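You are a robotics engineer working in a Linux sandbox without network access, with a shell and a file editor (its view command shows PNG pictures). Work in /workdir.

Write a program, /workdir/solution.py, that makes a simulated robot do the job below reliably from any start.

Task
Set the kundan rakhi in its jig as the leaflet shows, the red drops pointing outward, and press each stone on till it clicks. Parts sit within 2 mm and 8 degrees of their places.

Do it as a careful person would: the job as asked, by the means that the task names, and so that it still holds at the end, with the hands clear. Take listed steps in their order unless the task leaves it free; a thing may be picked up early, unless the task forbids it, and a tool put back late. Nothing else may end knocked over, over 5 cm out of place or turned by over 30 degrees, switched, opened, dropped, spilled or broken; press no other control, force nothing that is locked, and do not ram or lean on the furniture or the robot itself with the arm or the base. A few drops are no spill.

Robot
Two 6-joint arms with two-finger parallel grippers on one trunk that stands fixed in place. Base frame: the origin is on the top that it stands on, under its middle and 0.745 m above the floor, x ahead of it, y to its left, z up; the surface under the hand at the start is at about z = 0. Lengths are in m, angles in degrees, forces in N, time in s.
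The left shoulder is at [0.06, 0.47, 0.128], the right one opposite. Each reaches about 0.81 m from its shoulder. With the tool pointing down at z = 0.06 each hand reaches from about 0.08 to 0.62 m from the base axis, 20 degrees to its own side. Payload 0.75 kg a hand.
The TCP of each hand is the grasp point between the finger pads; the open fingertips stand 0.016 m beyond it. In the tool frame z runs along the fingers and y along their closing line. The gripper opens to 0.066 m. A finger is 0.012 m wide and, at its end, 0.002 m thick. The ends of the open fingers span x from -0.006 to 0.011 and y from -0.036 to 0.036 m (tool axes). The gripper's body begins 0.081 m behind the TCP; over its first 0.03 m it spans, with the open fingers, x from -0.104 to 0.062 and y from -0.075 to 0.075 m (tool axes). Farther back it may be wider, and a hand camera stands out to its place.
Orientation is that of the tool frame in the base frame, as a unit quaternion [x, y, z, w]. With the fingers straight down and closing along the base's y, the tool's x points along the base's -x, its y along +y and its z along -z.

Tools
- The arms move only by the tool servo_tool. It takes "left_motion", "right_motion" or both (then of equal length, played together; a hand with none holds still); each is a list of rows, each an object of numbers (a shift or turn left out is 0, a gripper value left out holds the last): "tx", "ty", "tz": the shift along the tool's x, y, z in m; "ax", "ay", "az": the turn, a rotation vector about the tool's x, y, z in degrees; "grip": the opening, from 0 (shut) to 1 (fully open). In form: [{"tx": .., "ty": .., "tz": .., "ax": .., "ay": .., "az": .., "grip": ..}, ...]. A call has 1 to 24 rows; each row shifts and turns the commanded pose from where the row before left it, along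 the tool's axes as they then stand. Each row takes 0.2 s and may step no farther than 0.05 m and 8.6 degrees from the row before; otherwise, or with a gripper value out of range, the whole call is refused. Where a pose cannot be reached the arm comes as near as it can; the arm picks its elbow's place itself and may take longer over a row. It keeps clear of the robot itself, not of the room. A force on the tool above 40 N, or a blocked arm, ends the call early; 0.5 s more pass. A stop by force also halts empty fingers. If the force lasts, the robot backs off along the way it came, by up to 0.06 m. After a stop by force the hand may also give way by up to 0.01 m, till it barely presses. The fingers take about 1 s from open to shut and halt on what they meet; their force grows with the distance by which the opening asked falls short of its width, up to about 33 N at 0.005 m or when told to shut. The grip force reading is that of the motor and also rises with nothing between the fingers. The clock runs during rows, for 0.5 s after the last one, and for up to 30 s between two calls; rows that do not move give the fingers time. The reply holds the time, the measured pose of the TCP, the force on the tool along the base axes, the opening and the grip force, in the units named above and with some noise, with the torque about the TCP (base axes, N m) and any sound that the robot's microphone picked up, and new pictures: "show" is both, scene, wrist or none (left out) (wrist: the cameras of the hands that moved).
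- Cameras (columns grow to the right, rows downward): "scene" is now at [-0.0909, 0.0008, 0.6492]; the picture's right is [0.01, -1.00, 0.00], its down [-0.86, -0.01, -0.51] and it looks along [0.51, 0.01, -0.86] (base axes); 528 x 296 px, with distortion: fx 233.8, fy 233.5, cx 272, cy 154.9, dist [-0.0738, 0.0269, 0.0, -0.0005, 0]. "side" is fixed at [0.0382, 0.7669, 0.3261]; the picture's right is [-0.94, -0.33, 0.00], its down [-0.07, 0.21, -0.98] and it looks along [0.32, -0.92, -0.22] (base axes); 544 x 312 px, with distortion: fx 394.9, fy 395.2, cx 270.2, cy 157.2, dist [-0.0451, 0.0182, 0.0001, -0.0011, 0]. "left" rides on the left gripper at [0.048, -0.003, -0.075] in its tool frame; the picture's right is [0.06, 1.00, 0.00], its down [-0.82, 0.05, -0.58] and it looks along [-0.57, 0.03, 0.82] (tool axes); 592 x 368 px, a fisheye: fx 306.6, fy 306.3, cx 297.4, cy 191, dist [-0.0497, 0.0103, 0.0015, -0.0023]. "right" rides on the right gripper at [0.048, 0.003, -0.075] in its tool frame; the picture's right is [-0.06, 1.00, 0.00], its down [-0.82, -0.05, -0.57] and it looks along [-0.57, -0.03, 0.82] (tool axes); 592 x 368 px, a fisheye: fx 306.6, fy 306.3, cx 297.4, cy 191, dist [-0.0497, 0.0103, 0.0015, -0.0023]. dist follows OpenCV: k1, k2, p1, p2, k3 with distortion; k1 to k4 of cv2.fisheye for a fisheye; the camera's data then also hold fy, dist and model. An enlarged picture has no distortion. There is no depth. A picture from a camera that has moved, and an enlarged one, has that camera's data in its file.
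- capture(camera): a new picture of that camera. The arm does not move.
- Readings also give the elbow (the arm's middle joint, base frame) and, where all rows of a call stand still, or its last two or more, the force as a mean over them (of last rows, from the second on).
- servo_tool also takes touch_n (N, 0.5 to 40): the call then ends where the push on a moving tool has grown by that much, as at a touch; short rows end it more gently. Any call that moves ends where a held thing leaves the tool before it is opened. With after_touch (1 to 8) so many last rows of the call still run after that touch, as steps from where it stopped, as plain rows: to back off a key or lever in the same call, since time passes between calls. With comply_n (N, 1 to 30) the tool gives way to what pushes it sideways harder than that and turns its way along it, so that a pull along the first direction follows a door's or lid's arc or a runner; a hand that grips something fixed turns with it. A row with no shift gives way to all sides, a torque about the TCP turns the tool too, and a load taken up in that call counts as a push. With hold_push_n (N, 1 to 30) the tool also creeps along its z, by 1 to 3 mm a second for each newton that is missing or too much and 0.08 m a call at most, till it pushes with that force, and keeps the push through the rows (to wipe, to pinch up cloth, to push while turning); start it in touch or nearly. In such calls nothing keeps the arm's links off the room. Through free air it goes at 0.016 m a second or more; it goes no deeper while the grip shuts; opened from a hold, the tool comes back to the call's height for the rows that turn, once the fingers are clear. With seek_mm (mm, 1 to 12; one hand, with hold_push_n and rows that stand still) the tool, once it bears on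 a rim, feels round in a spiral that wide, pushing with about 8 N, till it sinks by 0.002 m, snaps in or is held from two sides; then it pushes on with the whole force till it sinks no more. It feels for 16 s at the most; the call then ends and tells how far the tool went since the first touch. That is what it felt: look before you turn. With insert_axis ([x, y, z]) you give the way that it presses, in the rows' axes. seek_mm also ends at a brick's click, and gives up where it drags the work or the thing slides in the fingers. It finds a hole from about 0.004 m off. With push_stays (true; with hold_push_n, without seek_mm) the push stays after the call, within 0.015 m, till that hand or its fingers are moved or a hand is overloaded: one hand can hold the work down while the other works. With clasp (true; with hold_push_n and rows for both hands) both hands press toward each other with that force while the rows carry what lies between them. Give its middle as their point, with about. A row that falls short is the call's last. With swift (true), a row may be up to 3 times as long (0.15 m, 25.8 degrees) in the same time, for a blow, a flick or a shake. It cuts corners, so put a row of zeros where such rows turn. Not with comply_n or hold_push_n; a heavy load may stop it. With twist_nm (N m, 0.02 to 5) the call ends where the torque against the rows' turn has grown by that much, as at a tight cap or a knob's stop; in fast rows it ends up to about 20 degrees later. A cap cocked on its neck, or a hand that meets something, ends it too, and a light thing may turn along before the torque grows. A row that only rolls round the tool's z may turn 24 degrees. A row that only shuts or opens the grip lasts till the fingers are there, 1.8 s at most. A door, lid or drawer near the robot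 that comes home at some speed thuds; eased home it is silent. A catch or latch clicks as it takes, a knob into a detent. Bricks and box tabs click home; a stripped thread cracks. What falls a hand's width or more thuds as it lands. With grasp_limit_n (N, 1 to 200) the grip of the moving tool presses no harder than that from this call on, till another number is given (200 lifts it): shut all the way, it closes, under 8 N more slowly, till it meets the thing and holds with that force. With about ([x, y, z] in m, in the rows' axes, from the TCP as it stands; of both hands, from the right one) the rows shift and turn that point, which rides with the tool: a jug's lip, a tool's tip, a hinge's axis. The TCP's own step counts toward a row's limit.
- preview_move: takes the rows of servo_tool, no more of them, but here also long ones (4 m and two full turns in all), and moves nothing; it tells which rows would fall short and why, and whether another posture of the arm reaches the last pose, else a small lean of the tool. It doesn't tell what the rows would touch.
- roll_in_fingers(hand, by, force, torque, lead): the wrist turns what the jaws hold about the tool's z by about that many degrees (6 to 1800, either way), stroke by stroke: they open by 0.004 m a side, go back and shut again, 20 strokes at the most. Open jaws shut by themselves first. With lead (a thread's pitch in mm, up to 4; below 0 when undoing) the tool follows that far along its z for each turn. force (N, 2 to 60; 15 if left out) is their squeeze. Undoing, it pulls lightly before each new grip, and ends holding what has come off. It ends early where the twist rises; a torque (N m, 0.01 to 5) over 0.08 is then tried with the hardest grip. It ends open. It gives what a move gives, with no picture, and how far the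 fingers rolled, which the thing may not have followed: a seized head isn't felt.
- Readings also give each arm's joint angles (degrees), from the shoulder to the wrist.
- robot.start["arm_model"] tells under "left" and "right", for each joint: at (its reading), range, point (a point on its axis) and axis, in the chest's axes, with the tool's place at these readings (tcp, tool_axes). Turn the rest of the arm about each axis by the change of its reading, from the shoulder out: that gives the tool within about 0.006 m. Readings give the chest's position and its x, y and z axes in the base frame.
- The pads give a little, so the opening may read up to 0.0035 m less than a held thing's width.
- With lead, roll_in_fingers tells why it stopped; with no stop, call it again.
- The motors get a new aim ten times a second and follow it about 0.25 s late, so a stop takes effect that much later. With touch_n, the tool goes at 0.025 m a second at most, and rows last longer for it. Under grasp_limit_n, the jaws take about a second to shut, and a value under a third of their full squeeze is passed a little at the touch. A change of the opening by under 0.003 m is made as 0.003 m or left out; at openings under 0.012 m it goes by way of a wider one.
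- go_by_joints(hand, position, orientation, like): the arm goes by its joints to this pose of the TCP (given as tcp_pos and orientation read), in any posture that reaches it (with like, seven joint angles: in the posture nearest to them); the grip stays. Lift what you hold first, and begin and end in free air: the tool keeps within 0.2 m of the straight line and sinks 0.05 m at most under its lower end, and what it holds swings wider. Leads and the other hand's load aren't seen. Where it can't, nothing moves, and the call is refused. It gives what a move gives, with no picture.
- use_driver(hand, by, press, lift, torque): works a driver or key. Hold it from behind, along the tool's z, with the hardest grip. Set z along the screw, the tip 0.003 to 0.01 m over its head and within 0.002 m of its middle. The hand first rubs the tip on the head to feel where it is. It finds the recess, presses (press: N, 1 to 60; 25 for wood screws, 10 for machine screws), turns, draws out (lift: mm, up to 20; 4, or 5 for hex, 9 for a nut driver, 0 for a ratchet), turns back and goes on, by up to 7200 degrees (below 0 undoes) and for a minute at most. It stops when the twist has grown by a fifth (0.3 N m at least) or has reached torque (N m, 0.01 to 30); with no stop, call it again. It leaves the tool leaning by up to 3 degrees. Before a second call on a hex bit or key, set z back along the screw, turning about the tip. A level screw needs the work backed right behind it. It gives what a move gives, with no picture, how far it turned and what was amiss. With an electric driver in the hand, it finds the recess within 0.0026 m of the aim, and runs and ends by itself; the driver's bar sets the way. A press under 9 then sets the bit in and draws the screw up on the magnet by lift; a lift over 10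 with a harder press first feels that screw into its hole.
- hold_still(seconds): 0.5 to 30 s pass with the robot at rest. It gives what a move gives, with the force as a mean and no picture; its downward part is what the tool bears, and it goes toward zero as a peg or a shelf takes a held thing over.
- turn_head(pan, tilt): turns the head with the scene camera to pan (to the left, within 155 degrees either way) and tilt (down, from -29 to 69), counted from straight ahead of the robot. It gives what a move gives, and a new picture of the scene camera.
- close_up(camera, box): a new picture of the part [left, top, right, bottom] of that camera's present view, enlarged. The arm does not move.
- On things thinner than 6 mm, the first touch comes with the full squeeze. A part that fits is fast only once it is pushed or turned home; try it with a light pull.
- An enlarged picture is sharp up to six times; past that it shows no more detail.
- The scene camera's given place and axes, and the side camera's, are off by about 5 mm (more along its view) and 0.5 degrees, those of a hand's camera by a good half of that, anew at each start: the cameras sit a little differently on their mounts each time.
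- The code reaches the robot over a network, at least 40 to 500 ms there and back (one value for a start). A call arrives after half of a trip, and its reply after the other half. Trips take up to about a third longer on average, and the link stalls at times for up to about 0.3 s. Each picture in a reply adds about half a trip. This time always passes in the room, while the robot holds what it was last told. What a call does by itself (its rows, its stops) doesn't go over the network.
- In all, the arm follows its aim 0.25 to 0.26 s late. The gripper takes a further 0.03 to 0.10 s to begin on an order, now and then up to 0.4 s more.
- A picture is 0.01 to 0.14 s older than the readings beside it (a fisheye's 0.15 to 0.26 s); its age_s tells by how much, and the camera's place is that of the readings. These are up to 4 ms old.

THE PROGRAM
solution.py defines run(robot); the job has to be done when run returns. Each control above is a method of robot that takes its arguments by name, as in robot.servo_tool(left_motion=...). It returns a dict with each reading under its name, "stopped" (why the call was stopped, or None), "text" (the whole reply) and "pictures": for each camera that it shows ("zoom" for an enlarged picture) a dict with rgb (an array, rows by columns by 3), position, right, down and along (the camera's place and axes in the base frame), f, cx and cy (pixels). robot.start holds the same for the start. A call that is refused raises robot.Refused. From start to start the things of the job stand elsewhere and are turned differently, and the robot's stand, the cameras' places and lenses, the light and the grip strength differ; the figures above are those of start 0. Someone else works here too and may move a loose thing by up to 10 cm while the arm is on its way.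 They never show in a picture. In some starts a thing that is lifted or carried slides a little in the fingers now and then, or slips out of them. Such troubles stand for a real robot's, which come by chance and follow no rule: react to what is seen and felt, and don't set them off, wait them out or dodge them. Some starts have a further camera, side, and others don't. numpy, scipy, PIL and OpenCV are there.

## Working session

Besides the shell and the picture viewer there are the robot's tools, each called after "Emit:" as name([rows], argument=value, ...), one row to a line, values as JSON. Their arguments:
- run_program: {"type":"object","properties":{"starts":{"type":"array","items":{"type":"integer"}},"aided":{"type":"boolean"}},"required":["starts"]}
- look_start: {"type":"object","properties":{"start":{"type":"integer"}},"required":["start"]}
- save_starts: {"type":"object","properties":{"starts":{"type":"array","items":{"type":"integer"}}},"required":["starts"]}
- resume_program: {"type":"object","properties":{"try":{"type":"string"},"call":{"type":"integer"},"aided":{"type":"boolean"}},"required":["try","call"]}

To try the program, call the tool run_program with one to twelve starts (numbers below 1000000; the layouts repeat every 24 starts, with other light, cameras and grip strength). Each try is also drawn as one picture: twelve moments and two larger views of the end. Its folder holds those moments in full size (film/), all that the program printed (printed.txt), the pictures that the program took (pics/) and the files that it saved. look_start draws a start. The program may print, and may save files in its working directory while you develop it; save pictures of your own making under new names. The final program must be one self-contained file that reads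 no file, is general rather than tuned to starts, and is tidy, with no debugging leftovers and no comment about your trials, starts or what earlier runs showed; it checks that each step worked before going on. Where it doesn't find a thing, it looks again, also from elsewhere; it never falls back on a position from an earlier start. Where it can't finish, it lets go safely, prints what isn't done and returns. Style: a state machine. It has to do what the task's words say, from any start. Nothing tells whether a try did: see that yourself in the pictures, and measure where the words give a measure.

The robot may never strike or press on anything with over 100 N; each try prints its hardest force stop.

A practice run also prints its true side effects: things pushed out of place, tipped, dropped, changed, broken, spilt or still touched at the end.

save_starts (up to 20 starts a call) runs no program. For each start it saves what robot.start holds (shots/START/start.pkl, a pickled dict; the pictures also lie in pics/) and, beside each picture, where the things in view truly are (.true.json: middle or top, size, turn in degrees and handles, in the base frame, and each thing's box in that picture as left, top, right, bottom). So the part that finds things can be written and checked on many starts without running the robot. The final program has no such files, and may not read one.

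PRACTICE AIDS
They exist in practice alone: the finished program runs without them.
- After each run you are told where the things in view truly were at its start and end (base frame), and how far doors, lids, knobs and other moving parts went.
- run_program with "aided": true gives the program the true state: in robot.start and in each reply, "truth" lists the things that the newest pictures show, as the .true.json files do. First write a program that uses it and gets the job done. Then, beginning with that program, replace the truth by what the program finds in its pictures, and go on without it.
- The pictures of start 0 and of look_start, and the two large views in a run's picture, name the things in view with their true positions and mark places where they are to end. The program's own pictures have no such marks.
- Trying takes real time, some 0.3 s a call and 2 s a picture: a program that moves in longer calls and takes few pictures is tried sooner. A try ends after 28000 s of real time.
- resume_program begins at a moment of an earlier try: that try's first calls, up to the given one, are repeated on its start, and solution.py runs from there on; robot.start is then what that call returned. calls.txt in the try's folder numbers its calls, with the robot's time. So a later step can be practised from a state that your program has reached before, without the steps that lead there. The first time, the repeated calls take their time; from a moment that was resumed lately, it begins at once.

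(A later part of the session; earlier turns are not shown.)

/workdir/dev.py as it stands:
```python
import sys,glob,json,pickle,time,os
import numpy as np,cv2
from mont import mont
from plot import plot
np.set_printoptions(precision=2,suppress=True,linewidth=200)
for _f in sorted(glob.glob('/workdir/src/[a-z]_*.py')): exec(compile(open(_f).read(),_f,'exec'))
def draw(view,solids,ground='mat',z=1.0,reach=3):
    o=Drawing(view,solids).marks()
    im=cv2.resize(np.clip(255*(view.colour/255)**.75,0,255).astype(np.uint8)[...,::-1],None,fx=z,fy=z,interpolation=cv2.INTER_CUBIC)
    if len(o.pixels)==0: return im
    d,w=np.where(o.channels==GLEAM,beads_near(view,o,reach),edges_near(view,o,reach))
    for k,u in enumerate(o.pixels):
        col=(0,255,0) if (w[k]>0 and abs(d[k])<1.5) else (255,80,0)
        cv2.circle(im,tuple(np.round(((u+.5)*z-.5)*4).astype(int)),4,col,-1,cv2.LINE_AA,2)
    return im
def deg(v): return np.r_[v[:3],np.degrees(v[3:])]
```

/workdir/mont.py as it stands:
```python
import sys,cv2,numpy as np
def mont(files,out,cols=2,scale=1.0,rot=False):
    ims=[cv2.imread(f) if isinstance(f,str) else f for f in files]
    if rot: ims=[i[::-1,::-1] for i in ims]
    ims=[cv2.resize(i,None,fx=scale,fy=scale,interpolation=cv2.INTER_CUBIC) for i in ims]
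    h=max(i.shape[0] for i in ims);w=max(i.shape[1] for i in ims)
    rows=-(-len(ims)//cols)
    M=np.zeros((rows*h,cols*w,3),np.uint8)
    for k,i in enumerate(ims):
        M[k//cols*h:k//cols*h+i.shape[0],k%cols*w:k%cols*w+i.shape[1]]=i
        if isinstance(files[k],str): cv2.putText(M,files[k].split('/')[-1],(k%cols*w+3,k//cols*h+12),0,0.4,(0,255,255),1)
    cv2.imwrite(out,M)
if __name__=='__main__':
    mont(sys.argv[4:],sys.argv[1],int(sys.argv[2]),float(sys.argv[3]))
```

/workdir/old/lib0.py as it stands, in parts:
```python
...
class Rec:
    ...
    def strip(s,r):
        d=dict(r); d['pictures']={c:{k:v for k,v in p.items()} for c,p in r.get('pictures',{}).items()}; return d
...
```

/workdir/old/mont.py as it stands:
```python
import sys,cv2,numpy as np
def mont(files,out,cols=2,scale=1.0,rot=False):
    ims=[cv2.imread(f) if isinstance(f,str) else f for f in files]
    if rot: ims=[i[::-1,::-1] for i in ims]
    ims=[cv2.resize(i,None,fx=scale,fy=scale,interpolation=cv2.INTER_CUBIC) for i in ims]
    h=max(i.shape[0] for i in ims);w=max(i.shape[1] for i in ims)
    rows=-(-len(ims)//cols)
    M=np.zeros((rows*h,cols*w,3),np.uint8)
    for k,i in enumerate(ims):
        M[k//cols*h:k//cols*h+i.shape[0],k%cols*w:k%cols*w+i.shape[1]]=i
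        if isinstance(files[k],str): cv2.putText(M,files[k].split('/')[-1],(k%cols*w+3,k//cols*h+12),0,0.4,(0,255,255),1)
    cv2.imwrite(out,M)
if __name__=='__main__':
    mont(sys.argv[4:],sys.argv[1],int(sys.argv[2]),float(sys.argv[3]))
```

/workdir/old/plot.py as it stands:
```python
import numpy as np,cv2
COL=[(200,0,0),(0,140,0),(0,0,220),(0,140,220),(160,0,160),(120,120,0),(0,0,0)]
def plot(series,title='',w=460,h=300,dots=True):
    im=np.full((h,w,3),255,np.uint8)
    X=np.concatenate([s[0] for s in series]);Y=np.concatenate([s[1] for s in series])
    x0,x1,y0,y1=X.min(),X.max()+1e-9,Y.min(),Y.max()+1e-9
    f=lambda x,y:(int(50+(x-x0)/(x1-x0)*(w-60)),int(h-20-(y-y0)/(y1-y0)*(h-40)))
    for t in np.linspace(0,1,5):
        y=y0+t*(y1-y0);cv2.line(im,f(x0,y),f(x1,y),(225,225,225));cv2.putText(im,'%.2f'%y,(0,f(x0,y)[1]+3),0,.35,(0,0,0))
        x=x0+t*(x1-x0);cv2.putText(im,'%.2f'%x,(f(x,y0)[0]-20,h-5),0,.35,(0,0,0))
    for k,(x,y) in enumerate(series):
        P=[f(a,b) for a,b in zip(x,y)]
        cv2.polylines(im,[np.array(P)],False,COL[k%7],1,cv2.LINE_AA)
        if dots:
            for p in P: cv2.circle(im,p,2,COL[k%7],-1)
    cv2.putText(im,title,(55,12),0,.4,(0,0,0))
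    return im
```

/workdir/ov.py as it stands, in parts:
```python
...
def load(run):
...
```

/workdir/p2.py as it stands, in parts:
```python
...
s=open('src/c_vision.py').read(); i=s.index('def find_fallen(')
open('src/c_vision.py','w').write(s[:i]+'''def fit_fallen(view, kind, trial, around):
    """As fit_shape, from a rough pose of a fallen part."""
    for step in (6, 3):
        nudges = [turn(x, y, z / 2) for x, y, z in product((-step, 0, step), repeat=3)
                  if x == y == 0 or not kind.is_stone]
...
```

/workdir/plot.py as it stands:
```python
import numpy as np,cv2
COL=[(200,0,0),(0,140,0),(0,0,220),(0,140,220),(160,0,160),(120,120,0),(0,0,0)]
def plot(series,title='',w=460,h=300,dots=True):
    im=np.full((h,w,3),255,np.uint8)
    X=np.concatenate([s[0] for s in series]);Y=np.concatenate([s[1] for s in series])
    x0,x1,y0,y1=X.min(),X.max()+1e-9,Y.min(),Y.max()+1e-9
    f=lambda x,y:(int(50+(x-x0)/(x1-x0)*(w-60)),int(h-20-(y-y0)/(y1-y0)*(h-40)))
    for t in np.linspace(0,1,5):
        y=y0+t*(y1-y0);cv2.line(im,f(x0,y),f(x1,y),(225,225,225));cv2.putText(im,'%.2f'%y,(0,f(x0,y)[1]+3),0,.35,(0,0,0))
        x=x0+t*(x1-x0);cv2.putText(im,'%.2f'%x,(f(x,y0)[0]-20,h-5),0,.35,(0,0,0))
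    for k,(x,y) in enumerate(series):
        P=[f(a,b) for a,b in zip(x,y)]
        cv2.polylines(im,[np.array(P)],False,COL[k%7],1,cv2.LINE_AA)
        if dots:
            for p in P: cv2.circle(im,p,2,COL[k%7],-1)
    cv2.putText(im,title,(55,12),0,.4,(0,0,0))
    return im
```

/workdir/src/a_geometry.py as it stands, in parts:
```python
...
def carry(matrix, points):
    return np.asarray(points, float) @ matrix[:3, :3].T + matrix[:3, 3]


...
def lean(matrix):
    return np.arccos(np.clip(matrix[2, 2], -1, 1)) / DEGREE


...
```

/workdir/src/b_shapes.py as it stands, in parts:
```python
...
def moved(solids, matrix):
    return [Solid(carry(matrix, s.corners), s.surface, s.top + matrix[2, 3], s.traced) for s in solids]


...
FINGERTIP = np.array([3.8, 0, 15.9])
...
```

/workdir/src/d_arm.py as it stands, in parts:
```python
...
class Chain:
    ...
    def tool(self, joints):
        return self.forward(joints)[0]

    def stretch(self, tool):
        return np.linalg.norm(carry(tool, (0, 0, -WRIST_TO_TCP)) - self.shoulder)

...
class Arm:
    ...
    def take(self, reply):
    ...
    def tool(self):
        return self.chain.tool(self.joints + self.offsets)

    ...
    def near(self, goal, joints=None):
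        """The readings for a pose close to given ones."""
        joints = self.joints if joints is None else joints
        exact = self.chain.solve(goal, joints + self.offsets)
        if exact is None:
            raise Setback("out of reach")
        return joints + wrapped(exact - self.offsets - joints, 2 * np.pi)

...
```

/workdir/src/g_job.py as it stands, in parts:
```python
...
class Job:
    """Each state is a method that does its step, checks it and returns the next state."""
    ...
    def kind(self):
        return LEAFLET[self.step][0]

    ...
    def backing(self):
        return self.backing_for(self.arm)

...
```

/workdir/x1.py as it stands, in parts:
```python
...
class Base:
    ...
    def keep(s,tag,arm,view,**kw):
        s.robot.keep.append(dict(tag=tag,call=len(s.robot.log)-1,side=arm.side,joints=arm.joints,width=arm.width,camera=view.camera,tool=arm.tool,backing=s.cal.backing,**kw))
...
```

Emit:
run_program(starts=[1,2], aided=true)

```text
start 1: the program ran to its end; ended at 1696 s after 904 calls; force stops 0; side effects: none; picture: runs/041_start1/film.png
truly, at the start (base frame, m): crystal border middle [0.385, 0.145, 0.023], turned -90.0 degrees; ball chain border middle [0.303, 0.22, 0.023], turned -90.0 degrees; ruby border middle [0.385, 0.22, 0.023], turned -90.0 degrees; centre tile middle [0.315, 0.147, 0.022], turned -90.0 degrees; drop stone middle [0.408, -0.095, 0.024], turned 0.0 degrees; drop stone middle [0.408, -0.175, 0.024], turned 0.0 degrees; drop stone middle [0.364, -0.135, 0.024], turned 0.0 degrees; drop stone middle [0.32, -0.215, 0.024], turned 0.0 degrees; round stone middle [0.405, -0.135, 0.024], turned -90.0 degrees; round stone middle [0.361, -0.215, 0.024], turned -90.0 degrees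; round stone middle [0.317, -0.095, 0.024], turned -90.0 degrees; round stone middle [0.317, -0.175, 0.024], turned -90.0 degrees; round stone middle [0.361, -0.175, 0.024], turned -90.0 degrees; rakhi backing middle [0.298, 0.015, 0.034], turned -90.0 degrees; rakhi tie middle [0.255, 0.119, 0.014]; rakhi board middle [0.323, 0.015, 0.014], turned -90.0 degrees
truly, at the end (base frame, m): crystal border middle [0.385, 0.145, 0.023], turned -90.0 degrees; ball chain border middle [0.303, 0.22, 0.023], turned -90.0 degrees; ruby border middle [0.385, 0.22, 0.023], turned -90.0 degrees; centre tile middle [0.315, 0.147, 0.022], turned -90.0 degrees; drop stone middle [0.277, 0.038, 0.031], turned 134.0 degrees; drop stone middle [0.32, 0.037, 0.031], turned 44.0 degrees; drop stone middle [0.276, -0.006, 0.031], turned -135.0 degrees; drop stone middle [0.319, -0.007, 0.031], turned -47.0 degrees; round stone middle [0.299, 0.053, 0.031], turned -1.0 degrees; round stone middle [0.361, -0.215, 0.024], turned -90.0 degrees; round stone middle [0.318, -0.095, 0.024], turned -95.0 degrees; round stone middle [0.335, 0.015, 0.031], turned 0.0 degrees; round stone middle [0.361, -0.175, 0.024], turned -90.0 degrees; rakhi backing middle [0.298, 0.016, 0.034], turned -91.0 degrees; rakhi board middle [0.323, 0.015, 0.014], turned -90.0 degrees; rakhi tie middle [0.256, 0.119, 0.014]
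Step 6: dropped
Step 6: the red drop stone does not get down to its stud
Step 7: dropped
Step 8: dropped
Step 9: dropped
Step 10: dropped
Step 10: dropped
Step 10: dropped
Step 10: the hand does not get to its place
Step 11: dropped

start 2: the program ran to its end; ended at 2425 s after 1246 calls; force stops 0; side effects: none; picture: runs/041_start2/film.png
truly, at the start (base frame, m): crystal border middle [0.385, 0.195, 0.023], turned -90.0 degrees; ball chain border middle [0.303, 0.27, 0.023], turned -90.0 degrees; ruby border middle [0.385, 0.27, 0.023], turned -90.0 degrees; centre tile middle [0.315, 0.197, 0.022], turned -90.0 degrees; drop stone middle [0.408, -0.045, 0.024], turned 0.0 degrees; drop stone middle [0.408, -0.125, 0.024], turned 0.0 degrees; drop stone middle [0.364, -0.085, 0.024], turned 0.0 degrees; drop stone middle [0.32, -0.165, 0.024], turned 0.0 degrees; round stone middle [0.405, -0.085, 0.024], turned -90.0 degrees; round stone middle [0.361, -0.165, 0.024], turned -90.0 degrees; round stone middle [0.317, -0.045, 0.024], turned -90.0 degrees; round stone middle [0.317, -0.125, 0.024], turned -90.0 degrees; round stone middle [0.361, -0.125, 0.024], turned -90.0 degrees; rakhi backing middle [0.298, 0.065, 0.034], turned -90.0 degrees; rakhi tie middle [0.255, 0.169, 0.014]; rakhi board middle [0.323, 0.065, 0.014], turned -90.0 degrees
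truly, at the end (base frame, m): crystal border middle [0.385, 0.196, 0.023], turned -90.0 degrees; ball chain border middle [0.303, 0.271, 0.023], turned -90.0 degrees; ruby border middle [0.385, 0.271, 0.023], turned -90.0 degrees; centre tile middle [0.315, 0.198, 0.022], turned -90.0 degrees; drop stone middle [0.319, 0.089, 0.031], turned 48.0 degrees; drop stone middle [0.277, 0.043, 0.031], turned -132.0 degrees; drop stone middle [0.275, 0.087, 0.031], turned 139.0 degrees; drop stone middle [0.321, 0.045, 0.031], turned -44.0 degrees; round stone middle [0.405, -0.084, 0.024], turned -90.0 degrees; round stone middle [0.296, 0.103, 0.031], turned 4.0 degrees; round stone middle [0.204, -0.06, 0.015], turned -147.0 degrees; round stone middle [0.335, 0.068, 0.031], turned -85.0 degrees; round stone middle [0.361, -0.124, 0.024], turned -90.0 degrees; rakhi backing middle [0.298, 0.066, 0.034], turned -87.0 degrees; rakhi board middle [0.323, 0.066, 0.014], turned -90.0 degrees; rakhi tie middle [0.254, 0.169, 0.014]
Step 6: dropped
Step 6: dropped
Step 6: the red drop stone is out of this arm's reach
Step 6: dropped
Step 6: the red drop stone is out of this arm's reach
Step 6: the red drop stone is not on its stand
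Step 7: dropped
Step 7: dropped
Step 8: dropped
Step 8: dropped
Step 8: dropped
Step 9: the red drop stone is not on its stand
Step 9: the hand does not get to its place
Step 9: dropped
Step 9: the hand does not get to its place
Step 9: the hand does not get to its place
Step 10: the green stone is not on its stand
Step 10: dropped
Step 10: the green stone is not found along its way
Step 10: dropped
Step 10: dropped
Step 11: dropped
```

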